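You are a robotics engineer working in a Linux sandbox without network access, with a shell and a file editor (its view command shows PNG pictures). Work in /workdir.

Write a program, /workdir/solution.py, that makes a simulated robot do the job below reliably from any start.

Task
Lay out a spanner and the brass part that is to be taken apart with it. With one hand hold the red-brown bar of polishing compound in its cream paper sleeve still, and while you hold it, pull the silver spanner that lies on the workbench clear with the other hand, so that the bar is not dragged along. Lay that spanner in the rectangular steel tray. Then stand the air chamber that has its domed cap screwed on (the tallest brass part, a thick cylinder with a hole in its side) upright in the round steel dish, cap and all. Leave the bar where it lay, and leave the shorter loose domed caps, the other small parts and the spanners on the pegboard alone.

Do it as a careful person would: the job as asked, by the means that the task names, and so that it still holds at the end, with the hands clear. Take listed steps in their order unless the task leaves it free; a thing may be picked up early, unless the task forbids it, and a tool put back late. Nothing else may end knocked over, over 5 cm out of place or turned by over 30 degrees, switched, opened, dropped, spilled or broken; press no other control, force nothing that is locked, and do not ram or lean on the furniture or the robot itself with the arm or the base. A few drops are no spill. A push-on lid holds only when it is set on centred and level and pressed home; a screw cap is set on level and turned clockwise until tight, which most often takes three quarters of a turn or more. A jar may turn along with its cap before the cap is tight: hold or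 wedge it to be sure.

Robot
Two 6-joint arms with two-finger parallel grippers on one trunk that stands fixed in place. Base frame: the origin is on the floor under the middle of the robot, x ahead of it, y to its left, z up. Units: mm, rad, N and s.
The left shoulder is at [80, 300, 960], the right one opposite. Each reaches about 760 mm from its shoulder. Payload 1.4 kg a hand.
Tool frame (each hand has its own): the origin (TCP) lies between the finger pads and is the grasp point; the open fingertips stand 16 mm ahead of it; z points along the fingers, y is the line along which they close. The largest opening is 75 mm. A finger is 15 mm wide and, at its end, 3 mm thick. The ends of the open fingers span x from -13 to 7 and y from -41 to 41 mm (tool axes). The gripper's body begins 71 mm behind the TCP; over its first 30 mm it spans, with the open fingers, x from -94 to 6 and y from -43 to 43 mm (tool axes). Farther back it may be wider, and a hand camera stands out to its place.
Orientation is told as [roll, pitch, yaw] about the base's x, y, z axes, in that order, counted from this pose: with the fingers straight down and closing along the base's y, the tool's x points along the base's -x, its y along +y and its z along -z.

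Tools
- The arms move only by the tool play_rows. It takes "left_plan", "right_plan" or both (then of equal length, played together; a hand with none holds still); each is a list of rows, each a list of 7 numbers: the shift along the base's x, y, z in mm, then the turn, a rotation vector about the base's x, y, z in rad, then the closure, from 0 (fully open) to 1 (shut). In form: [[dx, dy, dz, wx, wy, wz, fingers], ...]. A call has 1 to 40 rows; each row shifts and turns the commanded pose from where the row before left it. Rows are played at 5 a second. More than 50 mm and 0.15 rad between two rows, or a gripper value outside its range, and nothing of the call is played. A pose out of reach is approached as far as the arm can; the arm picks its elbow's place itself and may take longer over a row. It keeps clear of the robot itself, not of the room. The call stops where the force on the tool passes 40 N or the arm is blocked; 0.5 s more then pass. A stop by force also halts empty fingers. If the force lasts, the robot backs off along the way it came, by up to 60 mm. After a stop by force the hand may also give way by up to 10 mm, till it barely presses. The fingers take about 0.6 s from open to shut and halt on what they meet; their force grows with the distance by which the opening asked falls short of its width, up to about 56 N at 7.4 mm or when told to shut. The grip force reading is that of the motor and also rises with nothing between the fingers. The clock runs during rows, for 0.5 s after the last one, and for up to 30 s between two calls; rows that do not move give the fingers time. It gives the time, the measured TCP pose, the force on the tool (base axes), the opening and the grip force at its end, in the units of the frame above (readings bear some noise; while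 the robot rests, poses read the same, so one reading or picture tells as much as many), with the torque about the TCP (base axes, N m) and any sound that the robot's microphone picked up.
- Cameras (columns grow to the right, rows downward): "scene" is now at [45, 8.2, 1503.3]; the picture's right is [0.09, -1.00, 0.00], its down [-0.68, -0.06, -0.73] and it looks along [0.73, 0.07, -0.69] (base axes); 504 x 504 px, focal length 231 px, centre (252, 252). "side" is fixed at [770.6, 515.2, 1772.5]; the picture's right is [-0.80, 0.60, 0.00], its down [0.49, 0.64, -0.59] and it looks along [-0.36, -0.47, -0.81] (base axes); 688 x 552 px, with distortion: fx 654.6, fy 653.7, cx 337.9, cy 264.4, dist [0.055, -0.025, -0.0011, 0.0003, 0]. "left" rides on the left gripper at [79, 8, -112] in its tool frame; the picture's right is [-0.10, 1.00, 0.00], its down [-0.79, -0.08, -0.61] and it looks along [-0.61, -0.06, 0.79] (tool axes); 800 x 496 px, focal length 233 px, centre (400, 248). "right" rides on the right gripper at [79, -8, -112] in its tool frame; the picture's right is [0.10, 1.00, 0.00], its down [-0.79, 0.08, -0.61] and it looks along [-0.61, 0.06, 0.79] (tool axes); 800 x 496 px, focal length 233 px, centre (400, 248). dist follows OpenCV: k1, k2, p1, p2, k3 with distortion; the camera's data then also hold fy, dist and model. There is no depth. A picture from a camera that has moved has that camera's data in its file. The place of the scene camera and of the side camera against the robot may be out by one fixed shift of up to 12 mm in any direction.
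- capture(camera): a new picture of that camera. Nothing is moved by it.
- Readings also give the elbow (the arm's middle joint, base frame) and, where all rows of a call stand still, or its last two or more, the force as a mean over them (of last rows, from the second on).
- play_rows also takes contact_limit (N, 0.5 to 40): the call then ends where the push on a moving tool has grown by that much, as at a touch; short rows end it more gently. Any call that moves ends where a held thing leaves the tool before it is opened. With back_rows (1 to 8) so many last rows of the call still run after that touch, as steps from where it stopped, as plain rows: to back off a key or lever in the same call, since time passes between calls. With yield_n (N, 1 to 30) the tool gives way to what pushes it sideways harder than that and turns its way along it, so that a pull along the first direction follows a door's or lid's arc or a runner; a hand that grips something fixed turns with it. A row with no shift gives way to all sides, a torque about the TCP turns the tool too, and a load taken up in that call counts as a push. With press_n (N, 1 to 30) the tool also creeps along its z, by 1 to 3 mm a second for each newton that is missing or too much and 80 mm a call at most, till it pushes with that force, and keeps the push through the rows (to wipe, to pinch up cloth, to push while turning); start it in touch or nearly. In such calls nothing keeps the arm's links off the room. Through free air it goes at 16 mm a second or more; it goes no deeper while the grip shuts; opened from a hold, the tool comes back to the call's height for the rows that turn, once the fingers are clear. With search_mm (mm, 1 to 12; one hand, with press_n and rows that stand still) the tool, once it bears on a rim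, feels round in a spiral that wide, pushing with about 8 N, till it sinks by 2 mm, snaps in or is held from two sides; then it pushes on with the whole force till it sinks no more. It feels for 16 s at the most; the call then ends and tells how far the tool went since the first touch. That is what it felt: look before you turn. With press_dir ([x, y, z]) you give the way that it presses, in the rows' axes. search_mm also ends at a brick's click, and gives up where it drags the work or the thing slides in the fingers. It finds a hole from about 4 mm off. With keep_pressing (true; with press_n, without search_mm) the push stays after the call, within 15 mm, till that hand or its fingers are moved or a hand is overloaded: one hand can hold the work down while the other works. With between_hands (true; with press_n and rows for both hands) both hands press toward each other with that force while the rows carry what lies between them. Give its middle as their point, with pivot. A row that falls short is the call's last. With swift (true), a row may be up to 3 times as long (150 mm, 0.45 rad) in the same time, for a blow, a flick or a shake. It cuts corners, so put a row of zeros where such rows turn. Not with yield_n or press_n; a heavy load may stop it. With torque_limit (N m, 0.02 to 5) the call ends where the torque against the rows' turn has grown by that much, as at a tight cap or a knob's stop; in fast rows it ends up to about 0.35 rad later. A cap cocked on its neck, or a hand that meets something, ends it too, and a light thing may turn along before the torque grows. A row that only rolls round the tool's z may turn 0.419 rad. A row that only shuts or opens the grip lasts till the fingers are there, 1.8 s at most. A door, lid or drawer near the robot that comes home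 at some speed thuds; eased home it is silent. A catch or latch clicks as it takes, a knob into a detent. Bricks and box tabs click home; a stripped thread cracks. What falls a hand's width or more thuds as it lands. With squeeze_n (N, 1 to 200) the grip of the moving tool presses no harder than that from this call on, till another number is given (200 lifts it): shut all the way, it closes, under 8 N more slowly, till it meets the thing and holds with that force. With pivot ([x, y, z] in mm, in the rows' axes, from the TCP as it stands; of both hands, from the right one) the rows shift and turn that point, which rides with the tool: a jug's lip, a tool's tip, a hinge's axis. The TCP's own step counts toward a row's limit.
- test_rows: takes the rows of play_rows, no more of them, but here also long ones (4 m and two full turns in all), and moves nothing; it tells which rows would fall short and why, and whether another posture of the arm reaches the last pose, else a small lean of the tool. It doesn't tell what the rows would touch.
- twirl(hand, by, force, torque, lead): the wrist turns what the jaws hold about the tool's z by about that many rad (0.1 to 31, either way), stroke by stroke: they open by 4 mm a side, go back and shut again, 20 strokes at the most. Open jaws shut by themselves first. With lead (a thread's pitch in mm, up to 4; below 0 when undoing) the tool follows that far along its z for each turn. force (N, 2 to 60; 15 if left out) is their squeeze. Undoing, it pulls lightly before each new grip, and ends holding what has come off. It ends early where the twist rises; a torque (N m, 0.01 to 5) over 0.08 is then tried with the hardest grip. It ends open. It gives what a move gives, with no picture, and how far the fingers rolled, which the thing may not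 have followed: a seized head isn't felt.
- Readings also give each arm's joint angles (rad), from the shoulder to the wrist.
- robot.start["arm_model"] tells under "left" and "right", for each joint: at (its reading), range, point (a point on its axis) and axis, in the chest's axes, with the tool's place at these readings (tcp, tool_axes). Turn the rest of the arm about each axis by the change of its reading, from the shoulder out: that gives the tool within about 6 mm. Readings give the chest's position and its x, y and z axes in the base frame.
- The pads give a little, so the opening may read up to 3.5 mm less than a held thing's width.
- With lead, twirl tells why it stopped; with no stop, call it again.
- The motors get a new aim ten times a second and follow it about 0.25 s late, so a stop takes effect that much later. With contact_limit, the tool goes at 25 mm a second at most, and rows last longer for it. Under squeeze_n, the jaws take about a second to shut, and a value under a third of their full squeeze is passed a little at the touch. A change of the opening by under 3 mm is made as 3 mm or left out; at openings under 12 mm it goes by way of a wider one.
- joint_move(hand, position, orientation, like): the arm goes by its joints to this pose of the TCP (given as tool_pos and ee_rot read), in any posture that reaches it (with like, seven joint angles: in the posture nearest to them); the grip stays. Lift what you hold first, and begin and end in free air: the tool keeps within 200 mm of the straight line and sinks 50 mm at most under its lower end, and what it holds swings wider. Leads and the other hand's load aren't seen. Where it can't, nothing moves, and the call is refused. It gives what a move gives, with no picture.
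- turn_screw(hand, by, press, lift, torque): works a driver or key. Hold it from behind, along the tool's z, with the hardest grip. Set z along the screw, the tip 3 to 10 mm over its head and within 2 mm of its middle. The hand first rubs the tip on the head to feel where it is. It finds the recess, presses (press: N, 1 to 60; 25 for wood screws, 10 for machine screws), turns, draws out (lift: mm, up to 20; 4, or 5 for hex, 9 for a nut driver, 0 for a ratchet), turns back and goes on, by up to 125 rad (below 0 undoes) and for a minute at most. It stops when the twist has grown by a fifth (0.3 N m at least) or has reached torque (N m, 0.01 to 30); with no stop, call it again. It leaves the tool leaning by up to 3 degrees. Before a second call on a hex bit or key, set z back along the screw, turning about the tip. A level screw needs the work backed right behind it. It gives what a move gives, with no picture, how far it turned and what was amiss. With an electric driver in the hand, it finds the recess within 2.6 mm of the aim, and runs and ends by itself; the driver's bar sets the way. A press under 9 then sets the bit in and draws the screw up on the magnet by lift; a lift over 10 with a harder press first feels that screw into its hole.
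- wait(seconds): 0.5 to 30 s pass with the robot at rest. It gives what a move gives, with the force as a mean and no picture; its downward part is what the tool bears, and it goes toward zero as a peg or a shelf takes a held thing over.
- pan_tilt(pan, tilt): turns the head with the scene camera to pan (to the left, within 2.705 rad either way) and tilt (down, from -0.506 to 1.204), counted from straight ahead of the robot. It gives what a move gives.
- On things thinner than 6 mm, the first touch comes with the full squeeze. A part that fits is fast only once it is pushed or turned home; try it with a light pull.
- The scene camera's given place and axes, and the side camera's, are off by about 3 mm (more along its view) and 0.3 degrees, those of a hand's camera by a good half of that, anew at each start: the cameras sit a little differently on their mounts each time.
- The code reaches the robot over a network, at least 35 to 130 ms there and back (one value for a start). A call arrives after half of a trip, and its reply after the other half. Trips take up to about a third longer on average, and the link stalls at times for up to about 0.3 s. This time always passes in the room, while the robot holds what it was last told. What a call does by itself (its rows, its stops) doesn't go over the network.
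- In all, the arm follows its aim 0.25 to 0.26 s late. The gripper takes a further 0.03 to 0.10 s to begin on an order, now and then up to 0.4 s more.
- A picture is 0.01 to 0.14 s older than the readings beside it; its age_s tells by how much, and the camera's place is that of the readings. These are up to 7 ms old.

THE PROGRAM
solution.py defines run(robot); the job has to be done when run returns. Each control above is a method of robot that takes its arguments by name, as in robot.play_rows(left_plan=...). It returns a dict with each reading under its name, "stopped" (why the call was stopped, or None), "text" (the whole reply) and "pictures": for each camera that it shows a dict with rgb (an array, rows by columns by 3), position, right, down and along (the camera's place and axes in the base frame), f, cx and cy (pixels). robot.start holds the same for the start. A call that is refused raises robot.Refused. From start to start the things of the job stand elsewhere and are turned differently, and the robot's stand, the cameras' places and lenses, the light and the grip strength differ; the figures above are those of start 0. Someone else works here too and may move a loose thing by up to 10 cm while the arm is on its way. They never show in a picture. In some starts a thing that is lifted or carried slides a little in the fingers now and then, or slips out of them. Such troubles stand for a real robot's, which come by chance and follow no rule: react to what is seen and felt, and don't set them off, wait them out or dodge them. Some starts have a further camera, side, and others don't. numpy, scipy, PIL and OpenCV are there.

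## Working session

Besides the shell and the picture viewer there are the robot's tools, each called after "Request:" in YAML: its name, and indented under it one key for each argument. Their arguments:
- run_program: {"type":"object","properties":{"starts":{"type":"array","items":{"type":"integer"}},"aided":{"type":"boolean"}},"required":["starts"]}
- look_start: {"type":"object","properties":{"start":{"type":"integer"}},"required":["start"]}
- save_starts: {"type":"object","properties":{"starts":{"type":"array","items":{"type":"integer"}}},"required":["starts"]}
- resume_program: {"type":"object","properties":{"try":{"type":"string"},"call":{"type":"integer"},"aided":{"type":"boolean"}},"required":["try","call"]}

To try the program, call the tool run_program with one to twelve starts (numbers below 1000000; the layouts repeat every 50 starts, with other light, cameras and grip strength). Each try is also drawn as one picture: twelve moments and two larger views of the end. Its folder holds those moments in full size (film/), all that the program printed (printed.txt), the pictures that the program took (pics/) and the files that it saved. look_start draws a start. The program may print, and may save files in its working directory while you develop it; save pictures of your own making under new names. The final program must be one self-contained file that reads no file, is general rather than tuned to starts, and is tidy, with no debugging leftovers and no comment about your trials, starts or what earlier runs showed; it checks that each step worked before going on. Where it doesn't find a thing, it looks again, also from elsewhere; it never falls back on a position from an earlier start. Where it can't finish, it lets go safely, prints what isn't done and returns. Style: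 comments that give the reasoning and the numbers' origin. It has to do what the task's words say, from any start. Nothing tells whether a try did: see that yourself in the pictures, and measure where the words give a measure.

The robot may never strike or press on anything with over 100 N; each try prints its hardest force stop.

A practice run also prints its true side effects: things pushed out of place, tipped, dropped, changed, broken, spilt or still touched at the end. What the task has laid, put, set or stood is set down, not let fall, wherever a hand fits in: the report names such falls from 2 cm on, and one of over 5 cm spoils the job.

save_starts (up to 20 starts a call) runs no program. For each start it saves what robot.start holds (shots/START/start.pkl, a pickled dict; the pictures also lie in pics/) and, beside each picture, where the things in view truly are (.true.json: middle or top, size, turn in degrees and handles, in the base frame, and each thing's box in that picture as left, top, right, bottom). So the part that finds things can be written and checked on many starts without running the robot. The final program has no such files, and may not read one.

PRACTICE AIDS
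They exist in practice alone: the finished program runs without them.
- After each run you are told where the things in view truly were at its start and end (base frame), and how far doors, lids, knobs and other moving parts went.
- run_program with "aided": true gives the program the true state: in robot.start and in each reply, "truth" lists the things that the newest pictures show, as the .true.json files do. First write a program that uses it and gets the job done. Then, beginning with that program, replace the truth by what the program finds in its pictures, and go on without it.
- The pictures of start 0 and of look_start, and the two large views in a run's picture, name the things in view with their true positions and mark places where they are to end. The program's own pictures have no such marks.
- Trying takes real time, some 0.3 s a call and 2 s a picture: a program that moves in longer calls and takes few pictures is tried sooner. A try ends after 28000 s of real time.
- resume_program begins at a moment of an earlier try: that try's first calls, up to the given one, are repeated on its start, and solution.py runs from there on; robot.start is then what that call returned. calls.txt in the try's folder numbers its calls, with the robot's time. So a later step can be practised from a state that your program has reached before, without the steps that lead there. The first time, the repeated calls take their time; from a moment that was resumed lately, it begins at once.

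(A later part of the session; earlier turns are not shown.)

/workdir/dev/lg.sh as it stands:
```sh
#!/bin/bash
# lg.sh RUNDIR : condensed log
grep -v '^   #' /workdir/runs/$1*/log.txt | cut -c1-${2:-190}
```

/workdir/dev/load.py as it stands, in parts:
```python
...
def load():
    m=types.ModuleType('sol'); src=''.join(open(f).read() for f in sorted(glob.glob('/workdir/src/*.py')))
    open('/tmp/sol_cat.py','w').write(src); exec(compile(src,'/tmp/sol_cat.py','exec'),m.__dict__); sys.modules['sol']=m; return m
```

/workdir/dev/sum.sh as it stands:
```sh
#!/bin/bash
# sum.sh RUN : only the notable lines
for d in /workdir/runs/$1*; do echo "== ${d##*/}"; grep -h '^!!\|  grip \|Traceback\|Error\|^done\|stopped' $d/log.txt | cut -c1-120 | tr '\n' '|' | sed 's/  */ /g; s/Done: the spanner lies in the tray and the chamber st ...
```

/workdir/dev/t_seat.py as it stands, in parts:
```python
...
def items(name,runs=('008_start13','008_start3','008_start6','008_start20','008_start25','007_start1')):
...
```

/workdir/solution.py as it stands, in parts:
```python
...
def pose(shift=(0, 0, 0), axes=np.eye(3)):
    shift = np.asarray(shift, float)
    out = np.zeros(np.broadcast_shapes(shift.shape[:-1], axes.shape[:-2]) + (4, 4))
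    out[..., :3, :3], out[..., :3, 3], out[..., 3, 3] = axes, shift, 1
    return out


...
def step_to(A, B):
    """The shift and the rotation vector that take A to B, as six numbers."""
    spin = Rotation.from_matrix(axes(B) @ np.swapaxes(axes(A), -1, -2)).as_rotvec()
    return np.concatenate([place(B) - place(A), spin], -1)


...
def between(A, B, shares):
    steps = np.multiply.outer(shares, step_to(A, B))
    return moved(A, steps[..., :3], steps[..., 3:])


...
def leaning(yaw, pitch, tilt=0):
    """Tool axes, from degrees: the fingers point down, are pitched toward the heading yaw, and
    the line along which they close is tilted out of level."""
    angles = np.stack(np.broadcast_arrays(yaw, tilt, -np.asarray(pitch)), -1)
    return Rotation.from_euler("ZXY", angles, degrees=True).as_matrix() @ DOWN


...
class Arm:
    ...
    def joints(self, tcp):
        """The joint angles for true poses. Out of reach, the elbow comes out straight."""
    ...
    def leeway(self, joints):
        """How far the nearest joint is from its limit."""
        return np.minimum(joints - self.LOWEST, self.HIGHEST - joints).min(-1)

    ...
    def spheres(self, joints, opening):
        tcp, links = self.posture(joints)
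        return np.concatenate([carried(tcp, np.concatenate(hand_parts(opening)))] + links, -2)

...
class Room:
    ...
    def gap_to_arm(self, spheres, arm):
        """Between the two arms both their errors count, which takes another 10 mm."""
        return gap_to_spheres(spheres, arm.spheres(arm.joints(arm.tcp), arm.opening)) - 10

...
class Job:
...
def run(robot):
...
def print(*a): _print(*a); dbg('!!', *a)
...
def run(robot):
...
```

Request:
run_program:
  starts: [51,52,54,55,57,58,59,61]
  aided: true

```text
start 51: the program ran to its end; ended at 240 s after 134 calls; force stops 0; side effects: none; picture: runs/014_start51/film.png
truly, at the start (base frame, mm): bar of polishing compound middle [508.0, 139.0, 893.0], turned 168.0 degrees; 13 mm spanner middle [387.0, -8.0, 884.0], turned 86.0 degrees; parts tray top [526.0, -232.0, 884.0], turned 85.0 degrees; air chamber middle [550.0, 240.0, 901.0], turned -90.0 degrees; dish top [439.0, 421.0, 894.0], turned -98.0 degrees; steel parts dish middle [439.0, 421.0, 901.0], turned -98.0 degrees; steel parts tray middle [526.0, -232.0, 891.0], turned 85.0 degrees; domed cap middle [550.0, 240.0, 942.0], turned -90.0 degrees; threaded pipe nipple middle [638.0, 298.0, 886.0], turned -77.0 degrees; threaded pipe nipple middle [643.0, 286.0, 886.0], turned -77.0 degrees; threaded pipe nipple middle [649.0, 274.0, 886.0], turned -77.0 degrees; threaded pipe nipple middle [652.0, 260.0, 886.0], turned -81.0 degrees; tin of wax middle [630.0, -420.0, 891.0], turned -90.0 degrees; lid of the wax tin middle [630.0, -420.0, 900.0], turned -90.0 degrees; threaded pipe nipple middle [653.0, 247.0, 886.0], turned -81.0 degrees; threaded pipe nipple middle [659.0, 235.0, 886.0], turned -79.0 degrees
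truly, at the end (base frame, mm): bar of polishing compound middle [508.0, 136.0, 893.0], turned 168.0 degrees; 13 mm spanner middle [527.0, -233.0, 888.0], turned 56.0 degrees; parts tray top [526.0, -232.0, 884.0], turned 85.0 degrees; air chamber middle [447.0, 421.0, 915.0], turned -168.0 degrees; dish top [439.0, 421.0, 894.0], turned -98.0 degrees; domed cap middle [447.0, 421.0, 956.0], turned -168.0 degrees; steel parts dish middle [439.0, 421.0, 901.0], turned -98.0 degrees; steel parts tray middle [526.0, -232.0, 891.0], turned 85.0 degrees; hand pump middle [680.0, -330.0, 1003.0], slid to -0.0 (shut 0.0, open 40.0); clamp ram middle [690.0, -230.0, 1050.0], slid to 0.0 (shut 0.0, open 32.0); clamp lever middle [710.0, -208.0, 1090.0], turned to 0.0 degrees (shut 0.0, open 90.0); sealing pad middle [690.0, -230.0, 983.0], slid to -0.0 (shut 0.0, open 13.0); threaded pipe nipple middle [638.0, 298.0, 886.0], turned -77.0 degrees; threaded pipe nipple middle [643.0, 286.0, 886.0], turned -77.0 degrees; threaded pipe nipple middle [649.0, 274.0, 886.0], turned -77.0 degrees; vent button middle [670.0, -285.0, 912.0], slid to -0.0 (shut 0.0, open 4.0)
truly, parts that move: vent button slides from 0 (shut) to 4 (open) mm: -0 at the start, -0 to -0 on the way, -0 at the end; hand pump slides from 0 (shut) to 40 (open) mm: -0 at the start, -0 to -0 on the way, -0 at the end; sealing pad slides from 0 (shut) to 13 (open) mm: -0 at the start, -0 to -0 on the way, -0 at the end; clamp ram slides from 0 (shut) to 32 (open) mm: 0 at the start, 0 to 0 on the way, 0 at the end; clamp lever turns from 0 (shut) to 90 (open) degrees: 0 at the start, 0 to 0 on the way, 0 at the end; bristles of the tube brush slides from 0 (shut) to 3 (open) mm: -0 at the start, -0 to -0 on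 the way, -0 at the end
Trying again: the spanner has slipped out.
Done: the spanner lies in the tray and the chamber stands in the dish.

start 52: the program did not end by itself; ended at 148 s after 97 calls; force stops 0; side effects: chamber is still touched; picture: runs/014_start52/film.png
truly, at the start (base frame, mm): bar of polishing compound middle [584.0, 38.0, 893.0], turned -114.0 degrees; 13 mm spanner middle [416.0, -35.0, 884.0], turned -25.0 degrees; parts tray top [433.0, -268.0, 884.0], turned 134.0 degrees; air chamber middle [550.0, 240.0, 901.0], turned -90.0 degrees; dish top [484.0, 459.0, 894.0], turned 11.0 degrees; steel parts tray middle [433.0, -268.0, 891.0], turned 134.0 degrees; steel parts dish middle [484.0, 459.0, 901.0], turned 11.0 degrees; domed cap middle [550.0, 240.0, 942.0], turned -90.0 degrees; threaded pipe nipple middle [638.0, 298.0, 886.0], turned -77.0 degrees; threaded pipe nipple middle [643.0, 286.0, 886.0], turned -77.0 degrees; threaded pipe nipple middle [649.0, 274.0, 886.0], turned -77.0 degrees; threaded pipe nipple middle [652.0, 260.0, 886.0], turned -81.0 degrees; threaded pipe nipple middle [653.0, 247.0, 886.0], turned -81.0 degrees; threaded pipe nipple middle [659.0, 235.0, 886.0], turned -79.0 degrees; threaded pipe nipple middle [660.0, 222.0, 886.0], turned -80.0 degrees; threaded pipe nipple middle [662.0, 209.0, 886.0], turned -79.0 degrees
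truly, at the end (base frame, mm): bar of polishing compound middle [585.0, 37.0, 893.0], turned -114.0 degrees; 13 mm spanner middle [433.0, -269.0, 888.0], turned -17.0 degrees; parts tray top [433.0, -268.0, 884.0], turned 134.0 degrees; air chamber middle [485.0, 460.0, 919.0], turned -30.0 degrees; dish top [484.0, 459.0, 894.0], turned 11.0 degrees; steel parts dish middle [484.0, 459.0, 901.0], turned 11.0 degrees; domed cap middle [485.0, 460.0, 960.0], turned -30.0 degrees; steel parts tray middle [433.0, -268.0, 891.0], turned 134.0 degrees; threaded pipe nipple middle [638.0, 298.0, 886.0], turned -77.0 degrees; threaded pipe nipple middle [643.0, 286.0, 886.0], turned -77.0 degrees; threaded pipe nipple middle [679.0, 314.0, 886.0], turned -73.0 degrees; threaded pipe nipple middle [649.0, 274.0, 886.0], turned -77.0 degrees; threaded pipe nipple middle [688.0, 301.0, 886.0], turned -80.0 degrees; threaded pipe nipple middle [652.0, 260.0, 886.0], turned -81.0 degrees; clamp ram middle [690.0, -230.0, 1050.0], slid to 0.0 (shut 0.0, open 32.0); hand pump middle [680.0, -330.0, 1003.0], slid to -0.0 (shut 0.0, open 40.0)
truly, parts that move: vent button slides from 0 (shut) to 4 (open) mm: -0 at the start, -0 to -0 on the way, -0 at the end; sealing pad slides from 0 (shut) to 13 (open) mm: -0 at the start, -0 to -0 on the way, -0 at the end; hand pump slides from 0 (shut) to 40 (open) mm: -0 at the start, -0 to -0 on the way, -0 at the end; clamp ram slides from 0 (shut) to 32 (open) mm: 0 at the start, 0 to 0 on the way, 0 at the end; clamp lever turns from 0 (shut) to 90 (open) degrees: 0 at the start, 0 to 0 on the way, 0 at the end

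start 54: the program ran to its end; ended at 288 s after 153 calls; force stops 0; side effects: none; picture: runs/014_start54/film.png
truly, at the start (base frame, mm): bar of polishing compound middle [515.0, 117.0, 893.0], turned 11.0 degrees; 13 mm spanner middle [399.0, -21.0, 884.0], turned -84.0 degrees; parts tray top [506.0, -273.0, 884.0], turned 89.0 degrees; air chamber middle [500.0, 240.0, 901.0], turned -90.0 degrees; dish top [421.0, 482.0, 894.0], turned -127.0 degrees; domed cap middle [500.0, 240.0, 942.0], turned -90.0 degrees; steel parts dish middle [421.0, 482.0, 901.0], turned -127.0 degrees; threaded pipe nipple middle [588.0, 298.0, 886.0], turned -77.0 degrees; threaded pipe nipple middle [593.0, 286.0, 886.0], turned -77.0 degrees; threaded pipe nipple middle [599.0, 274.0, 886.0], turned -77.0 degrees; brass tube brush middle [460.0, -689.0, 887.0], turned -98.0 degrees; threaded pipe nipple middle [602.0, 260.0, 886.0], turned -81.0 degrees; threaded pipe nipple middle [603.0, 247.0, 886.0], turned -81.0 degrees; threaded pipe nipple middle [609.0, 235.0, 886.0], turned -79.0 degrees; threaded pipe nipple middle [610.0, 222.0, 886.0], turned -80.0 degrees; threaded pipe nipple middle [612.0, 209.0, 886.0], turned -79.0 degrees
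truly, at the end (base frame, mm): bar of polishing compound middle [516.0, 115.0, 893.0], turned 11.0 degrees; 13 mm spanner middle [507.0, -275.0, 888.0], turned -120.0 degrees; parts tray top [505.0, -274.0, 884.0], turned 89.0 degrees; air chamber middle [423.0, 484.0, 915.0], turned 42.0 degrees; dish top [421.0, 482.0, 894.0], turned -127.0 degrees; hand pump middle [630.0, -330.0, 1003.0], slid to -0.0 (shut 0.0, open 40.0); clamp ram middle [640.0, -230.0, 1050.0], slid to 0.0 (shut 0.0, open 32.0); steel parts tray middle [505.0, -274.0, 891.0], turned 89.0 degrees; domed cap middle [423.0, 484.0, 956.0], turned 42.0 degrees; clamp lever middle [660.0, -208.0, 1090.0], turned to 0.0 degrees (shut 0.0, open 90.0); sealing pad middle [640.0, -230.0, 983.0], slid to -0.0 (shut 0.0, open 13.0); vent button middle [620.0, -285.0, 912.0], slid to -0.0 (shut 0.0, open 4.0); threaded pipe nipple middle [588.0, 298.0, 886.0], turned -77.0 degrees; threaded pipe nipple middle [593.0, 286.0, 886.0], turned -77.0 degrees; lid of the wax tin middle [580.0, -420.0, 900.0], turned -90.0 degrees; threaded pipe nipple middle [599.0, 274.0, 886.0], turned -77.0 degrees
truly, parts that move: bristles of the tube brush slides from 0 (shut) to 3 (open) mm: -0 at the start, -0 to -0 on the way, -0 at the end; hand pump slides from 0 (shut) to 40 (open) mm: -0 at the start, -0 to -0 on the way, -0 at the end; vent button slides from 0 (shut) to 4 (open) mm: -0 at the start, -0 to -0 on the way, -0 at the end; clamp ram slides from 0 (shut) to 32 (open) mm: 0 at the start, 0 to 0 on the way, 0 at the end; clamp lever turns from 0 (shut) to 90 (open) degrees: 0 at the start, 0 to 0 on the way, 0 at the end; sealing pad slides from 0 (shut) to 13 (open) mm: -0 at the start, -0 to -0 on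 the way, -0 at the end
Trying again: the spanner has slipped out.
Trying again: the spanner has slipped out.
Done: the spanner lies in the tray and the chamber stands in the dish.

start 55: the program ran to its end; ended at 220 s after 128 calls; force stops 0; side effects: none; picture: runs/014_start55/film.png
truly, at the start (base frame, mm): bar of polishing compound middle [552.0, 99.0, 893.0], turned -62.0 degrees; 13 mm spanner middle [426.0, 71.0, 884.0], turned 73.0 degrees; parts tray top [430.0, -122.0, 884.0], turned 7.0 degrees; air chamber middle [550.0, 190.0, 901.0], turned -90.0 degrees; dish top [495.0, 343.0, 894.0], turned -85.0 degrees; steel parts dish middle [495.0, 343.0, 901.0], turned -85.0 degrees; steel parts tray middle [430.0, -122.0, 891.0], turned 7.0 degrees; domed cap middle [550.0, 190.0, 942.0], turned -90.0 degrees; threaded pipe nipple middle [638.0, 248.0, 886.0], turned -77.0 degrees; threaded pipe nipple middle [643.0, 236.0, 886.0], turned -77.0 degrees; threaded pipe nipple middle [649.0, 224.0, 886.0], turned -77.0 degrees; threaded pipe nipple middle [652.0, 210.0, 886.0], turned -81.0 degrees; threaded pipe nipple middle [653.0, 197.0, 886.0], turned -81.0 degrees; vent button middle [670.0, -335.0, 912.0], slid to -0.0 (shut 0.0, open 4.0); tin of wax middle [630.0, -470.0, 891.0], turned -90.0 degrees; threaded pipe nipple middle [659.0, 185.0, 886.0], turned -79.0 degrees
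truly, at the end (base frame, mm): bar of polishing compound middle [550.0, 97.0, 893.0], turned -61.0 degrees; 13 mm spanner middle [431.0, -121.0, 888.0], turned -23.0 degrees; parts tray top [430.0, -123.0, 884.0], turned 7.0 degrees; air chamber middle [501.0, 337.0, 915.0], turned 179.0 degrees; dish top [495.0, 343.0, 894.0], turned -85.0 degrees; domed cap middle [501.0, 337.0, 956.0], turned 179.0 degrees; steel parts dish middle [495.0, 343.0, 901.0], turned -85.0 degrees; clamp ram middle [690.0, -280.0, 1050.0], slid to 0.0 (shut 0.0, open 32.0); clamp lever middle [710.0, -258.0, 1090.0], turned to 0.0 degrees (shut 0.0, open 90.0); steel parts tray middle [430.0, -123.0, 891.0], turned 7.0 degrees; hand pump middle [680.0, -380.0, 1003.0], slid to -0.0 (shut 0.0, open 40.0); sealing pad middle [690.0, -280.0, 983.0], slid to -0.0 (shut 0.0, open 13.0); threaded pipe nipple middle [638.0, 248.0, 886.0], turned -77.0 degrees; threaded pipe nipple middle [643.0, 236.0, 886.0], turned -77.0 degrees; vent button middle [670.0, -335.0, 912.0], slid to -0.0 (shut 0.0, open 4.0); threaded pipe nipple middle [649.0, 224.0, 886.0], turned -77.0 degrees
truly, parts that move: vent button slides from 0 (shut) to 4 (open) mm: -0 at the start, -0 to -0 on the way, -0 at the end; parts scale tare button slides from 0 (shut) to 2 (open) mm: -0 at the start, -0 to -0 on the way, -0 at the end; sealing pad slides from 0 (shut) to 13 (open) mm: -0 at the start, -0 to -0 on the way, -0 at the end; hand pump slides from 0 (shut) to 40 (open) mm: -0 at the start, -0 to -0 on the way, -0 at the end; clamp ram slides from 0 (shut) to 32 (open) mm: 0 at the start, 0 to 0 on the way, 0 at the end; clamp lever turns from 0 (shut) to 90 (open) degrees: 0 at the start, 0 to 0 on the way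, 0 at the end
Trying again: the bar has moved.
Done: the spanner lies in the tray and the chamber stands in the dish.

start 57: the program ran to its end; ended at 166 s after 103 calls; force stops 0; side effects: none; picture: runs/014_start57/film.png
truly, at the start (base frame, mm): bar of polishing compound middle [407.0, 17.0, 893.0], turned -29.0 degrees; 13 mm spanner middle [467.0, -93.0, 884.0], turned -169.0 degrees; parts tray top [534.0, -305.0, 884.0], turned 75.0 degrees; air chamber middle [550.0, 140.0, 901.0], turned -90.0 degrees; dish top [488.0, 278.0, 894.0], turned -18.0 degrees; steel parts dish middle [488.0, 278.0, 901.0], turned -18.0 degrees; steel parts tray middle [534.0, -305.0, 891.0], turned 75.0 degrees; domed cap middle [550.0, 140.0, 942.0], turned -90.0 degrees; threaded pipe nipple middle [638.0, 198.0, 886.0], turned -77.0 degrees; threaded pipe nipple middle [643.0, 186.0, 886.0], turned -77.0 degrees; threaded pipe nipple middle [649.0, 174.0, 886.0], turned -77.0 degrees; threaded pipe nipple middle [652.0, 160.0, 886.0], turned -81.0 degrees; vent button middle [670.0, -385.0, 912.0], slid to -0.0 (shut 0.0, open 4.0); threaded pipe nipple middle [653.0, 147.0, 886.0], turned -81.0 degrees; threaded pipe nipple middle [679.0, 214.0, 886.0], turned -73.0 degrees; threaded pipe nipple middle [659.0, 135.0, 886.0], turned -79.0 degrees
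truly, at the end (base frame, mm): bar of polishing compound middle [406.0, 15.0, 893.0], turned -29.0 degrees; 13 mm spanner middle [535.0, -306.0, 888.0], turned -136.0 degrees; parts tray top [534.0, -305.0, 884.0], turned 75.0 degrees; air chamber middle [492.0, 269.0, 915.0], turned 179.0 degrees; dish top [488.0, 278.0, 894.0], turned -18.0 degrees; domed cap middle [492.0, 269.0, 956.0], turned 179.0 degrees; steel parts dish middle [488.0, 278.0, 901.0], turned -18.0 degrees; steel parts tray middle [534.0, -305.0, 891.0], turned 75.0 degrees; clamp ram middle [690.0, -330.0, 1050.0], slid to 0.0 (shut 0.0, open 32.0); clamp lever middle [710.0, -308.0, 1090.0], turned to 0.0 degrees (shut 0.0, open 90.0); sealing pad middle [690.0, -330.0, 983.0], slid to -0.0 (shut 0.0, open 13.0); hand pump middle [680.0, -430.0, 1003.0], slid to -0.0 (shut 0.0, open 40.0); threaded pipe nipple middle [638.0, 198.0, 886.0], turned -77.0 degrees; threaded pipe nipple middle [643.0, 186.0, 886.0], turned -77.0 degrees; threaded pipe nipple middle [649.0, 174.0, 886.0], turned -77.0 degrees; vent button middle [670.0, -385.0, 912.0], slid to -0.0 (shut 0.0, open 4.0)
truly, parts that move: vent button slides from 0 (shut) to 4 (open) mm: -0 at the start, -0 to -0 on the way, -0 at the end; parts scale tare button slides from 0 (shut) to 2 (open) mm: -0 at the start, -0 to -0 on the way, -0 at the end; sealing pad slides from 0 (shut) to 13 (open) mm: -0 at the start, -0 to -0 on the way, -0 at the end; hand pump slides from 0 (shut) to 40 (open) mm: -0 at the start, -0 to -0 on the way, -0 at the end; clamp ram slides from 0 (shut) to 32 (open) mm: 0 at the start, 0 to 0 on the way, 0 at the end; clamp lever turns from 0 (shut) to 90 (open) degrees: 0 at the start, 0 to 0 on the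 way, 0 at the end; gauge needle turns from 0 (shut) to 275 (open) degrees: -0 at the start, -0 to -0 on the way, -0 at the end
Done: the spanner lies in the tray and the chamber stands in the dish.

start 58: the program did not end by itself; ended at 71 s after 43 calls; force stops 0; side effects: compound bar is still touched; picture: runs/014_start58/film.png
truly, at the start (base frame, mm): bar of polishing compound middle [594.0, -82.0, 893.0], turned 106.0 degrees; 13 mm spanner middle [411.0, -76.0, 884.0], turned -98.0 degrees; parts tray top [533.0, -304.0, 884.0], turned 88.0 degrees; air chamber middle [550.0, 140.0, 901.0], turned -90.0 degrees; dish top [438.0, 177.0, 894.0], turned 178.0 degrees; steel parts dish middle [438.0, 177.0, 901.0], turned 178.0 degrees; steel parts tray middle [533.0, -304.0, 891.0], turned 88.0 degrees; domed cap middle [550.0, 140.0, 942.0], turned -90.0 degrees; threaded pipe nipple middle [638.0, 198.0, 886.0], turned -77.0 degrees; threaded pipe nipple middle [643.0, 186.0, 886.0], turned -77.0 degrees; threaded pipe nipple middle [649.0, 174.0, 886.0], turned -77.0 degrees; threaded pipe nipple middle [652.0, 160.0, 886.0], turned -81.0 degrees; vent button middle [670.0, -385.0, 912.0], slid to -0.0 (shut 0.0, open 4.0); threaded pipe nipple middle [653.0, 147.0, 886.0], turned -81.0 degrees; threaded pipe nipple middle [679.0, 214.0, 886.0], turned -73.0 degrees; threaded pipe nipple middle [659.0, 135.0, 886.0], turned -79.0 degrees
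truly, at the end (base frame, mm): bar of polishing compound middle [594.0, -83.0, 895.0], turned 107.0 degrees; 13 mm spanner middle [411.0, -76.0, 884.0], turned -98.0 degrees; parts tray top [533.0, -304.0, 884.0], turned 88.0 degrees; air chamber middle [550.0, 140.0, 901.0], turned -90.0 degrees; dish top [438.0, 177.0, 894.0], turned 178.0 degrees; short burner tube middle [702.0, -40.0, 886.0], turned 82.0 degrees; burner tube middle [706.0, -26.0, 886.0], turned 74.0 degrees; burner tube middle [712.0, -11.0, 886.0], turned -95.0 degrees; burner tube middle [712.0, 2.0, 886.0], turned -94.0 degrees; burner tube middle [713.0, 14.0, 886.0], turned -94.0 degrees; knurled ring nut middle [708.0, 29.0, 884.0], turned -90.0 degrees; knurled ring nut middle [709.0, 44.0, 884.0], turned -90.0 degrees; knurled ring nut middle [726.0, 27.0, 884.0], turned -90.0 degrees; short domed cap middle [754.0, -29.0, 900.0], turned -90.0 degrees; knurled ring nut middle [709.0, 60.0, 884.0], turned -90.0 degrees; knurled ring nut middle [725.0, 43.0, 884.0], turned -90.0 degrees
truly, parts that move: vent button slides from 0 (shut) to 4 (open) mm: -0 at the start, -0 to -0 on the way, -0 at the end; sealing pad slides from 0 (shut) to 13 (open) mm: -0 at the start, -0 to -0 on the way, -0 at the end; hand pump slides from 0 (shut) to 40 (open) mm: -0 at the start, -0 to -0 on the way, -0 at the end; clamp ram slides from 0 (shut) to 32 (open) mm: 0 at the start, 0 to 0 on the way, 0 at the end; clamp lever turns from 0 (shut) to 90 (open) degrees: 0 at the start, 0 to 0 on the way, 0 at the end
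Trying again: the fingers don't get down to the spanner.

start 59: the program did not end by itself; ended at 113 s after 69 calls; force stops 0; side effects: none; picture: runs/014_start59/film.png
truly, at the start (base frame, mm): bar of polishing compound middle [564.0, -40.0, 893.0], turned 42.0 degrees; 13 mm spanner middle [509.0, -173.0, 884.0], turned -158.0 degrees; parts tray top [438.0, -449.0, 884.0], turned 121.0 degrees; air chamber middle [550.0, 90.0, 901.0], turned -90.0 degrees; dish top [477.0, 336.0, 894.0], turned 11.0 degrees; steel parts dish middle [477.0, 336.0, 901.0], turned 11.0 degrees; steel parts tray middle [438.0, -449.0, 891.0], turned 121.0 degrees; domed cap middle [550.0, 90.0, 942.0], turned -90.0 degrees; threaded pipe nipple middle [638.0, 148.0, 886.0], turned -77.0 degrees; threaded pipe nipple middle [643.0, 136.0, 886.0], turned -77.0 degrees; threaded pipe nipple middle [649.0, 124.0, 886.0], turned -77.0 degrees; vent button middle [670.0, -435.0, 912.0], slid to -0.0 (shut 0.0, open 4.0); threaded pipe nipple middle [652.0, 110.0, 886.0], turned -81.0 degrees; threaded pipe nipple middle [679.0, 164.0, 886.0], turned -73.0 degrees; threaded pipe nipple middle [653.0, 97.0, 886.0], turned -81.0 degrees; sealing pad middle [690.0, -380.0, 983.0], slid to -0.0 (shut 0.0, open 13.0)
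truly, at the end (base frame, mm): bar of polishing compound middle [567.0, -42.0, 893.0], turned 43.0 degrees; 13 mm spanner middle [436.0, -451.0, 888.0], turned 149.0 degrees; parts tray top [437.0, -449.0, 884.0], turned 121.0 degrees; air chamber middle [550.0, 90.0, 901.0], turned -90.0 degrees; dish top [477.0, 336.0, 894.0], turned 11.0 degrees; steel parts dish middle [477.0, 336.0, 901.0], turned 11.0 degrees; steel parts tray middle [437.0, -449.0, 891.0], turned 121.0 degrees; clamp ram middle [690.0, -380.0, 1050.0], slid to 0.0 (shut 0.0, open 32.0); clamp lever middle [710.0, -358.0, 1090.0], turned to 0.0 degrees (shut 0.0, open 90.0); domed cap middle [550.0, 90.0, 942.0], turned -90.0 degrees; sealing pad middle [690.0, -380.0, 983.0], slid to -0.0 (shut 0.0, open 13.0); hand pump middle [680.0, -480.0, 1003.0], slid to -0.0 (shut 0.0, open 40.0); vent button middle [670.0, -435.0, 912.0], slid to -0.0 (shut 0.0, open 4.0); threaded pipe nipple middle [638.0, 148.0, 886.0], turned -77.0 degrees; threaded pipe nipple middle [643.0, 136.0, 886.0], turned -77.0 degrees; threaded pipe nipple middle [649.0, 124.0, 886.0], turned -77.0 degrees
truly, parts that move: vent button slides from 0 (shut) to 4 (open) mm: -0 at the start, -0 to -0 on the way, -0 at the end; sealing pad slides from 0 (shut) to 13 (open) mm: -0 at the start, -0 to -0 on the way, -0 at the end; parts scale tare button slides from 0 (shut) to 2 (open) mm: -0 at the start, -0 to -0 on the way, -0 at the end; clamp ram slides from 0 (shut) to 32 (open) mm: 0 at the start, 0 to 0 on the way, 0 at the end; hand pump slides from 0 (shut) to 40 (open) mm: -0 at the start, -0 to -0 on the way, -0 at the end; clamp lever turns from 0 (shut) to 90 (open) degrees: 0 at the start, 0 to 0 on the way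, 0 at the end

start 61: the program ran to its end; ended at 217 s after 124 calls; force stops 0; side effects: none; picture: runs/014_start61/film.png
truly, at the start (base frame, mm): bar of polishing compound middle [580.0, -12.0, 893.0], turned 116.0 degrees; 13 mm spanner middle [418.0, 41.0, 884.0], turned -176.0 degrees; parts tray top [473.0, -245.0, 884.0], turned 44.0 degrees; air chamber middle [550.0, 190.0, 901.0], turned -90.0 degrees; dish top [503.0, 393.0, 894.0], turned 13.0 degrees; steel parts tray middle [473.0, -245.0, 891.0], turned 44.0 degrees; steel parts dish middle [503.0, 393.0, 901.0], turned 13.0 degrees; domed cap middle [550.0, 190.0, 942.0], turned -90.0 degrees; threaded pipe nipple middle [638.0, 248.0, 886.0], turned -77.0 degrees; threaded pipe nipple middle [643.0, 236.0, 886.0], turned -77.0 degrees; threaded pipe nipple middle [649.0, 224.0, 886.0], turned -77.0 degrees; threaded pipe nipple middle [652.0, 210.0, 886.0], turned -81.0 degrees; threaded pipe nipple middle [653.0, 197.0, 886.0], turned -81.0 degrees; tin of wax middle [630.0, -470.0, 891.0], turned -90.0 degrees; lid of the wax tin middle [630.0, -470.0, 900.0], turned -90.0 degrees; vent button middle [670.0, -335.0, 912.0], slid to -0.0 (shut 0.0, open 4.0)
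truly, at the end (base frame, mm): bar of polishing compound middle [580.0, -12.0, 893.0], turned 116.0 degrees; 13 mm spanner middle [481.0, -244.0, 888.0], turned -167.0 degrees; parts tray top [477.0, -245.0, 884.0], turned 43.0 degrees; air chamber middle [506.0, 391.0, 915.0], turned -166.0 degrees; dish top [503.0, 393.0, 894.0], turned 13.0 degrees; domed cap middle [506.0, 391.0, 956.0], turned -166.0 degrees; steel parts tray middle [477.0, -245.0, 891.0], turned 43.0 degrees; steel parts dish middle [503.0, 393.0, 901.0], turned 13.0 degrees; clamp ram middle [690.0, -280.0, 1050.0], slid to 0.0 (shut 0.0, open 32.0); hand pump middle [680.0, -380.0, 1003.0], slid to -0.0 (shut 0.0, open 40.0); clamp lever middle [710.0, -258.0, 1090.0], turned to 0.0 degrees (shut 0.0, open 90.0); sealing pad middle [690.0, -280.0, 983.0], slid to -0.0 (shut 0.0, open 13.0); threaded pipe nipple middle [638.0, 248.0, 886.0], turned -77.0 degrees; threaded pipe nipple middle [643.0, 236.0, 886.0], turned -77.0 degrees; vent button middle [670.0, -335.0, 912.0], slid to -0.0 (shut 0.0, open 4.0); threaded pipe nipple middle [649.0, 224.0, 886.0], turned -77.0 degrees
truly, parts that move: vent button slides from 0 (shut) to 4 (open) mm: -0 at the start, -0 to -0 on the way, -0 at the end; sealing pad slides from 0 (shut) to 13 (open) mm: -0 at the start, -0 to -0 on the way, -0 at the end; hand pump slides from 0 (shut) to 40 (open) mm: -0 at the start, -0 to -0 on the way, -0 at the end; clamp ram slides from 0 (shut) to 32 (open) mm: 0 at the start, 0 to 0 on the way, 0 at the end; clamp lever turns from 0 (shut) to 90 (open) degrees: 0 at the start, 0 to 0 on the way, 0 at the end
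Trying again: the spanner has moved.
Done: the spanner lies in the tray and the chamber stands in the dish.
```

```bash
cd /workdir; dev/sum.sh 014; for s in 52 58 59; do echo "-- $s"; tail -3 runs/014_start$s/log.txt | cut -c1-150; cat runs/014_start$s/printed.txt | tail -3; ls -la --time-style=full-iso runs/014_start$s/log.txt; done; free -m; cat /sys/fs/cgroup/memory.events 2>/dev/null; cat /sys/fs/cgroup/memory.peak 2>/dev/null; dmesg 2>/dev/null | tail -5; df -h /workdir | tail -1; du -sh runs
```

```text
== 014_start51
 grip u0 z22 yaw180 tilt0 pitch20| grip u0 z17 yaw-0 tilt0 pitch16| #43 r n12 d[ 45.9 -110.9 0. ] -> [402.5 -48.7 911.7] F[-1.8 -0.4 -0.3] op0.0 g0 stopped in row 6 (right hand): th|!! Trying again: the spanner has slipped out.| grip u0 z17 yaw-0 tilt0 pitch32| grip u4 z28 yaw45 tilt0 pitch30|!! OK.|done 542s|
== 014_start52
 grip u-48 z33 yaw0 tilt24 pitch10| grip u0 z17 yaw-0 tilt0 pitch24| grip u5 z28 yaw-0 tilt0 pitch30|
== 014_start54
 grip u0 z22 yaw-0 tilt0 pitch20| grip u0 z17 yaw180 tilt0 pitch24| #41 r n12 d[ 0. -120. 0.] -> [401.3 -87.1 904.9] F[-0.2 0.8 -0.4] op0.0 g0 stopped in row 7 (right hand): the h|!! Trying again: the spanner has slipped out.| grip u0 z17 yaw180 tilt0 pitch24| #66 r n12 d[ -45.9 -110.9 0. ] -> [ 360.4 -146.9 906.9] F[0.9 0.9 0.3] op0.0 g1 stopped in row 9 (right hand): th|!! Trying again: the spanner has slipped out.| grip u0 z17 yaw180 tilt0 pitch24| grip u3 z27 yaw-60 tilt0 pitch40|!! OK.|done 643s|
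== 014_start55
 grip u24 z22 yaw-0 tilt0 pitch40|!! Trying again: the bar has moved.| grip u0 z22 yaw-0 tilt0 pitch30| grip u-15 z17 yaw-0 tilt0 pitch32| grip u5 z27 yaw45 tilt0 pitch40|!! OK.|done 514s|
== 014_start57
 grip u-24 z22 yaw-0 tilt0 pitch30| grip u0 z17 yaw180 tilt0 pitch24| grip u6 z27 yaw30 tilt0 pitch40|!! OK.|done 413s|
== 014_start58
 grip u24 z31 yaw180 tilt18 pitch40| grip u0 z17 yaw180 tilt0 pitch24|!! Trying again: the fingers don't get down to the spanner.|
== 014_start59
 grip u0 z33 yaw-0 tilt-24 pitch30| grip u-15 z17 yaw180 tilt0 pitch16|
== 014_start61
 grip u48 z25 yaw180 tilt-6 pitch40| grip u0 z17 yaw-172 tilt0 pitch40|!! Trying again: the spanner has moved.| grip u0 z17 yaw-172 tilt0 pitch40| grip u4 z28 yaw30 tilt0 pitch30|!! OK.|done 515s|
-- 52
   #94 l n3 d[  0.8   0.1 -17.9] -> [484.  460.1 935.1] F[ 5.4  0.8 -0.2] op30.0 g22  
   #95 l n2 d[ 0.6  0.1 -9.1] -> [485.6 460.6 928.9] F[ 4.9  1.  -0.1] op30.0 g22  
   #96 l n2 d[-1.  -0.4 -6. ] -> [483.8 459.7 923.5] F[ 1.1  0.  -1.4] op30.0 g22  
-rw-r--r-- 1 agent agent 11300 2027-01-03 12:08:58.390908096 +0000 runs/014_start52/log.txt
-- 58
  found tray [ 511.5 -304.1  880. ] y88 t0 edge 0.57 score 0.57 true [ 533. -304.  891.] y88 t0
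  found dish [ 532.  -301.2  880. ] y0 t0 edge 0.30 score 0.30 true [438. 177. 901.] y178 t0
  MISSING chamber [550.4 140.7 880. ] y0 t0 edge 0.06 score 0.00 true [550. 140. 901.] y-90 t0
Trying again: the fingers don't get down to the spanner.
-rw-r--r-- 1 agent agent 5647 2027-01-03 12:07:14.802903727 +0000 runs/014_start58/log.txt
-- 59
  found tray [ 440.9 -455.   880. ] y122 t0 edge 0.48 score 0.48 true [ 437. -449.  891.] y121 t0
  found dish [482.2 342.7 880. ] y0 t0 edge 0.49 score 0.27 true [477. 336. 901.] y11 t0
  found chamber [556.8  89.7 880. ] y0 t0 edge 0.49 score 0.39 true [550.  90. 901.] y-90 t0
-rw-r--r-- 1 agent agent 8180 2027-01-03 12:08:03.398905777 +0000 runs/014_start59/log.txt
               total        used        free      shared  buff/cache   available
Mem:            3984         286        3785          13          75        3698
Swap:              0           0           0
/dev/vda        252G  3.8G   78G   5% /
1.6G	runs
```

```bash
cd /workdir; ls -la runs/014_start5[157]/*.pkl | cut -c20-; cat > dev/mem.py <<'E'
import sys,glob,pickle,types,tracemalloc,time,functools,numpy as np
d=glob.glob('/workdir/runs/'+sys.argv[1]+'*')[0]
src=open(sys.argv[2] if len(sys.argv)>2 else d+'/solution.py').read().split('DEV_WRAP =')[0]
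C=pickle.load(open(d+'/calls.pkl','rb')); tracemalloc.start()
m=types.ModuleType('m'); exec(src,m.__dict__); st=dict(i=0); P={}; T={}
class R:
    start=C[0][2]
    class Refused(Exception): pass
    def __getattr__(s,n):
        def g(**k):
            st['i']+=1; c=C[st['i']]; assert c[0]==n,(st['i'],c[0],n); return c[2]
        return g
def w(o,n):
    f=getattr(o,n)
    def g(*a,**k):
        tracemalloc.reset_peak(); t=time.process_time(); b=tracemalloc.get_traced_memory()[0]; r=f(*a,**k); p=tracemalloc.get_traced_memory()[1]; P[n]=max(P.get(n,(0,0)),(p>>20,b>>20)); T[n]=T.get(n,0)+time.process_time()-t; return r
    setattr(o,n,g)
for o,ns in ((m,'search'),(m.Job,'measure_seat hide_nearer'),(m.BenchMap,'register clutter'),(m.Room,'strain path pull_goal')):
    for n in ns.split(): w(o,n)
w(m,'gap_to_spheres')
t=time.process_time()
try: m.run(R())
except AssertionError as e: print(e)
print(P); print({k:round(v) for k,v in T.items()},time.process_time()-t)
E
export OMP_NUM_THREADS=1 OPENBLAS_NUM_THREADS=1; (timeout 500 python dev/mem.py 014_start57 & timeout 500 python dev/mem.py 014_start51; wait)
```

```text
agent 34523679 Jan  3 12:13 runs/014_start51/calls.pkl
agent  9140880 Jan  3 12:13 runs/014_start51/views.pkl
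agent 35682653 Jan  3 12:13 runs/014_start55/calls.pkl
agent  9538559 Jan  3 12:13 runs/014_start55/views.pkl
agent 30057680 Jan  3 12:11 runs/014_start57/calls.pkl
agent  7948666 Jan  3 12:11 runs/014_start57/views.pkl
Done: the spanner lies in the tray and the chamber stands in the dish.
{'gap_to_spheres': (274, 43), 'path': (46, 43), 'register': (98, 70), 'search': (203, 108), 'clutter': (135, 108), 'strain': (274, 36), 'hide_nearer': (49, 49), 'pull_goal': (161, 35), 'measure_seat': (112, 46)}
{'gap_to_spheres': 1, 'path': 1, 'register': 7, 'search': 12, 'clutter': 0, 'strain': 3, 'hide_nearer': 0, 'pull_goal': 0, 'measure_seat': 6} 34.294820607
Trying again: the spanner has slipped out.
Done: the spanner lies in the tray and the chamber stands in the dish.
{'gap_to_spheres': (398, 47), 'path': (46, 43), 'register': (98, 70), 'search': (202, 104), 'clutter': (130, 104), 'strain': (398, 36), 'hide_nearer': (49, 49), 'pull_goal': (161, 36), 'measure_seat': (112, 46)}
{'gap_to_spheres': 1, 'path': 1, 'register': 9, 'search': 19, 'clutter': 0, 'strain': 4, 'hide_nearer': 0, 'pull_goal': 0, 'measure_seat': 7} 45.69346024
```

```bash
cd /workdir; dev/lg.sh 014_start58 | sed -n '6,60p' | cut -c1-150; awk '/take left spanner|take right spanner/,/recover/' runs/014_start58/log.txt | grep '^   #' | cut -c1-100
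```

```text
  view #10 r m0.77 [-6.  -5.8 -5.6] [-1.6  3.5 -0.1]
  found bar [595.2 -84.5 880. ] y106 t0 edge 0.67 score 0.67 true [594. -82. 893.] y106 t0
  found spanner [409.  -76.3 880. ] y-99 t0 edge 0.59 score 0.59 true [411. -76. 884.] y-98 t1
  found tray [ 511.4 -304.5  880. ] y88 t0 edge 0.56 score 0.56 true [ 533. -304.  891.] y88 t0
  found dish [439.8 179.5 880. ] y0 t0 edge 0.57 score 0.49 true [438. 177. 901.] y178 t0
  found chamber [550.4 140.7 880. ] y0 t0 edge 0.42 score 0.30 true [550. 140. 901.] y-90 t0
  48s hold_bar 
  58s take left bar 637
  grip u24 z31 yaw180 tilt18 pitch40
  65s travel left [556.9 -36.2 968.4]
  view #13 l m0.57 [-1.5  2.6 -5.1] [-2.8  1.8  4.6]
  look bar [595.3 -84.1 880. ] y106 t0 edge 0.60 col 0.99 free 1.00 true [594. -82. 893.] y106 t0
  descended to +23.5 (until 24), off line 0.3
  view #17 l m0.55 [-3.4  7.7 -2.8] [-2.9  2.   3.8]
  look bar [593.9 -83.8 880. ] y106 t0 edge 0.51 col 0.99 free 1.00 true [594. -82. 893.] y106 t0
  descended to +1.0 (until 0), off line 3.9
  gripped 39.1
  88s take right spanner 2065
  grip u0 z17 yaw180 tilt0 pitch24
  91s travel right [406.  -95.1 951.3]
  view #27 r m0.42 [  4.3 -12.2  -0.4] [ 0.3  3.6 -0.3]
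  look spanner [410.4 -63.4 880. ] y-99 t0 edge 0.55 col 0.86 free 1.00 true [411. -76. 884.] y-98 t1
  descended to +22.7 (until 24), off line 1.0
  view #32 r m0.30 [  4.3 -12.2  -0.4] [ 0.3  3.6 -0.3]
  look spanner [411. -61. 880.] y-100 t0 edge 0.52 col 0.62 free 1.00 true [411. -76. 884.] y-98 t1
  descended to +23.3 (until -12), off line 2.9
!! Trying again: the fingers don't get down to the spanner.
 116s recover spanner the fingers don't ge
 120s find ['spanner', 'tray', 
 120s travel right [ 430. -300. 1100.]
  view #43 r m0.75 [-5.4 -5.  -6. ] [-1.7  3.5  0.2]
  found spanner [410.1 -75.7 880. ] y-98 t0 edge 0.62 score 0.62 true [411. -76. 884.] y-98 t1
  found tray [ 511.5 -304.1  880. ] y88 t0 edge 0.57 score 0.57 true [ 533. -304.  891.] y88 t0
  found dish [ 532.  -301.2  880. ] y0 t0 edge 0.30 score 0.30 true [438. 177. 901.] y178 t0
  MISSING chamber [550.4 140.7 880. ] y0 t0 edge 0.06 score 0.00 true [550. 140. 901.] y-90 t0
   #25 r n8 d[0. 0. 0.] {'squeeze_n': 200}-> [ 430.8 -301.6 1101.3] F[-1.7  0.6 -2.3] op47.9 g0  
   #26 r n11 d[ -18.8  212.3 -144.4] -> [414.3 -91.2 961.8] F[-3.5 -2.   0. ] op47.9 g0  
   #28 r n3 d[-9.4 14.6  2.8] -> [403.2 -75.3 961.5] F[0.5 0.3 0.2] op47.9 g0  
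   #29 r n4 d[  0.2   7.2 -18.9] -> [403.5 -67.7 947.3] F[-0.6 -0.6  0.9] op47.9 g0  
   #30 r n4 d[  0.4   2.7 -19.9] -> [404.5 -64.9 928.5] F[-0.3 -0.8  0.9] op47.9 g0  
   #31 r n2 d[-0.4  1.2 -7.2] -> [403.7 -64.3 919.8] F[1.2 0.3 2.2] op47.9 g0  
   #33 r n2 d[0.7 2.6 0.6] -> [403.3 -63.8 919.7] F[-2.2 -1.5  0.3] op47.9 g0  
   #34 r n2 d[1.  2.2 0.5] -> [403.2 -63.6 920. ] F[-0.4 -0.8  0.4] op47.9 g0  
   #35 r n3 d[  1.8   4.9 -10.8] -> [403.2 -63.6 920. ] F[-0.7 -1.   0.6] op47.9 g0  {'right hand ou
   #36 r n3 d[  1.8   4.9 -10.8] -> [403.2 -63.6 920. ] F[-0.4 -0.1  1.2] op47.9 g0  {'right hand ou
   #37 r n3 d[  1.8   4.9 -10.8] -> [403.2 -63.6 920. ] F[-1.3 -0.8  1.2] op47.9 g0  {'right hand ou
```

```bash
cd /workdir; grep '#3[1567] ' runs/014_start58/log.txt | cut -c75-700; grep -h "right hand ou\|left hand ou" runs/01[2-4]*/log.txt | cut -c1-20 | wc -l; ls runs/014_start58 runs/014_start58/pics | head -40; grep -n "35\b" runs/014_start58/calls.txt | head -3 | cut -c1-600
```

```text
 g0  
op47.9 g0  {'right hand out of reach, approached as far as the arm can': 'row 1 (row 1: the arm would meet the other arm; short by 6.0 mm and 0.0 rad)'}
op47.9 g0  {'right hand out of reach, approached as far as the arm can': 'row 1 (row 1: the arm would meet the other arm; short by 6.0 mm and 0.0 rad)'}
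op47.9 g0  {'right hand out of reach, approached as far as the arm can': 'row 1 (row 1: the arm would meet the other arm; short by 6.0 mm and 0.0 rad)'}
3
runs/014_start58:
calls.txt
film
film.png
log.txt
pics
printed.txt
solution.py

runs/014_start58/pics:
000_left.json
000_left.png
000_right.json
000_right.png
000_scene.json
000_scene.png
000_side.json
000_side.png
007_scene.json
007_scene.png
011_left.json
011_left.png
012_right.json
012_right.png
016_left.json
016_left.png
021_left.json
021_left.png
034_right.json
034_right.png
040_right.json
040_right.png
052_scene.json
052_scene.png
053_right.json
053_right.png
35:35 61.9 s play_rows
```

View /workdir/runs/014_start58/film.png

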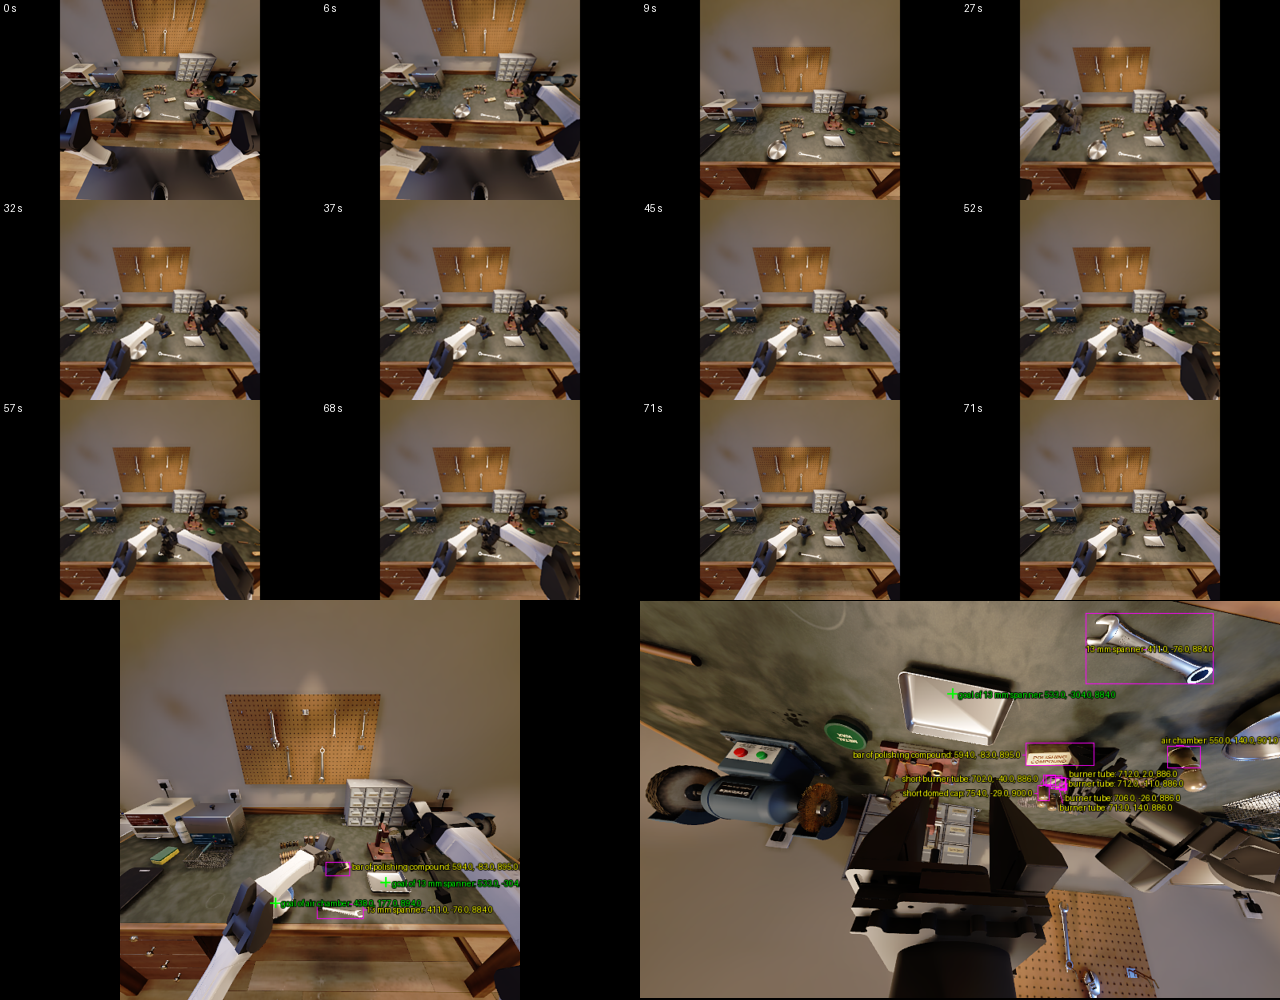

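```bash
cd /workdir; cat src/*.py > solution.py; cat >> solution.py <<'E'

import pickle
def run(robot):
    job = Job(robot); L, R = job.arms; rng = np.random.default_rng(1); out = []
    for i in range(260):
        while True:
            goal = pose((rng.uniform(330, 640), rng.uniform(-120, 150), rng.uniform(885, 980)), leaning(rng.uniform(-30, 130), rng.uniform(-10, 50), rng.uniform(-10, 10)))
            path = between(R.read, goal, np.linspace(0, 1, 30)); J = R.joints(path)
            if R.leeway(J).min() > .03 and -25 < job.room.gap_to_arm(R.spheres(J[-1], R.opening), L) + 10 < 50: break
        r = robot.test_rows(right_plan=[list(step_to(R.read, goal)) + [1 - R.opening / 75]])
        out.append((goal, r))
    pickle.dump((robot.start, out), open('probe.pkl', 'wb'))
    for g, r in out[:4]: print(r['text'][:400], list(r))
E
python -m py_compile solution.py
```

```text
(no output)
```

Request:
resume_program:
  try: "014_start58"
  call: 25
  aided: true

```text
start 58: the program ran to its end; ended at 67 s after 260 calls; force stops 0; side effects: compound bar is still touched; picture: runs/015_start58/film.png
truly, at the start (base frame, mm): bar of polishing compound middle [594.0, -82.0, 893.0], turned 106.0 degrees; 13 mm spanner middle [411.0, -76.0, 884.0], turned -98.0 degrees; parts tray top [533.0, -304.0, 884.0], turned 88.0 degrees; air chamber middle [550.0, 140.0, 901.0], turned -90.0 degrees; dish top [438.0, 177.0, 894.0], turned 178.0 degrees; steel parts dish middle [438.0, 177.0, 901.0], turned 178.0 degrees; steel parts tray middle [533.0, -304.0, 891.0], turned 88.0 degrees; domed cap middle [550.0, 140.0, 942.0], turned -90.0 degrees; threaded pipe nipple middle [638.0, 198.0, 886.0], turned -77.0 degrees; threaded pipe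 nipple middle [643.0, 186.0, 886.0], turned -77.0 degrees; threaded pipe nipple middle [649.0, 174.0, 886.0], turned -77.0 degrees; threaded pipe nipple middle [652.0, 160.0, 886.0], turned -81.0 degrees; vent button middle [670.0, -385.0, 912.0], slid to -0.0 (shut 0.0, open 4.0); threaded pipe nipple middle [653.0, 147.0, 886.0], turned -81.0 degrees; threaded pipe nipple middle [679.0, 214.0, 886.0], turned -73.0 degrees; threaded pipe nipple middle [659.0, 135.0, 886.0], turned -79.0 degrees
truly, at the end (base frame, mm): bar of polishing compound middle [594.0, -83.0, 894.0], turned 107.0 degrees; 13 mm spanner middle [411.0, -76.0, 884.0], turned -98.0 degrees; parts tray top [533.0, -304.0, 884.0], turned 88.0 degrees; air chamber middle [550.0, 140.0, 901.0], turned -90.0 degrees; dish top [438.0, 177.0, 894.0], turned 178.0 degrees; short burner tube middle [702.0, -40.0, 886.0], turned 82.0 degrees; burner tube middle [706.0, -26.0, 886.0], turned 74.0 degrees; burner tube middle [712.0, -11.0, 886.0], turned -95.0 degrees; burner tube middle [712.0, 2.0, 886.0], turned -94.0 degrees; burner tube middle [713.0, 14.0, 886.0], turned -94.0 degrees; knurled ring nut middle [708.0, 29.0, 884.0], turned -90.0 degrees; knurled ring nut middle [709.0, 44.0, 884.0], turned -90.0 degrees; knurled ring nut middle [726.0, 27.0, 884.0], turned -90.0 degrees; short domed cap middle [754.0, -29.0, 900.0], turned -90.0 degrees; knurled ring nut middle [709.0, 60.0, 884.0], turned -90.0 degrees; knurled ring nut middle [725.0, 43.0, 884.0], turned -90.0 degrees
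truly, parts that move: vent button slides from 0 (shut) to 4 (open) mm: -0 at the start, -0 to -0 on the way, -0 at the end; sealing pad slides from 0 (shut) to 13 (open) mm: -0 at the start, -0 to -0 on the way, -0 at the end; hand pump slides from 0 (shut) to 40 (open) mm: -0 at the start, -0 to -0 on the way, -0 at the end; clamp ram slides from 0 (shut) to 32 (open) mm: 0 at the start, 0 to 0 on the way, 0 at the end; clamp lever turns from 0 (shut) to 90 (open) degrees: 0 at the start, 0 to 0 on the way, 0 at the end
right hand would fall short: row 1 (row 1: the arm would meet the other arm; short by 5.0 mm and 0.0 rad; no clear posture reaches the last pose from here; it does with the tool turned by [0.122, 0.209, 0.087] rad about the base axes) ['stopped', 'text', 'right hand would fall short', 'truth', 'pictures']
right hand would fall short: row 1 (row 1: the arm would meet the other arm; short by 53.0 mm and 0.052 rad; no clear posture reaches the last pose from here; it does with the tool turned by [0.209, -0.087, 0.122] rad about the base axes) ['stopped', 'text', 'right hand would fall short', 'truth', 'pictures']
every row is in reach ['stopped', 'text', 'every row is in reach', 'truth', 'pictures']
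right hand would fall short: row 1 (row 1: the arm would meet the other arm; short by 39.0 mm and 0.07 rad; no clear posture reaches the last pose from here; it does with the tool turned by [0.244, 0.087, 0.035] rad about the base axes) ['stopped', 'text', 'right hand would fall short', 'truth', 'pictures']
```

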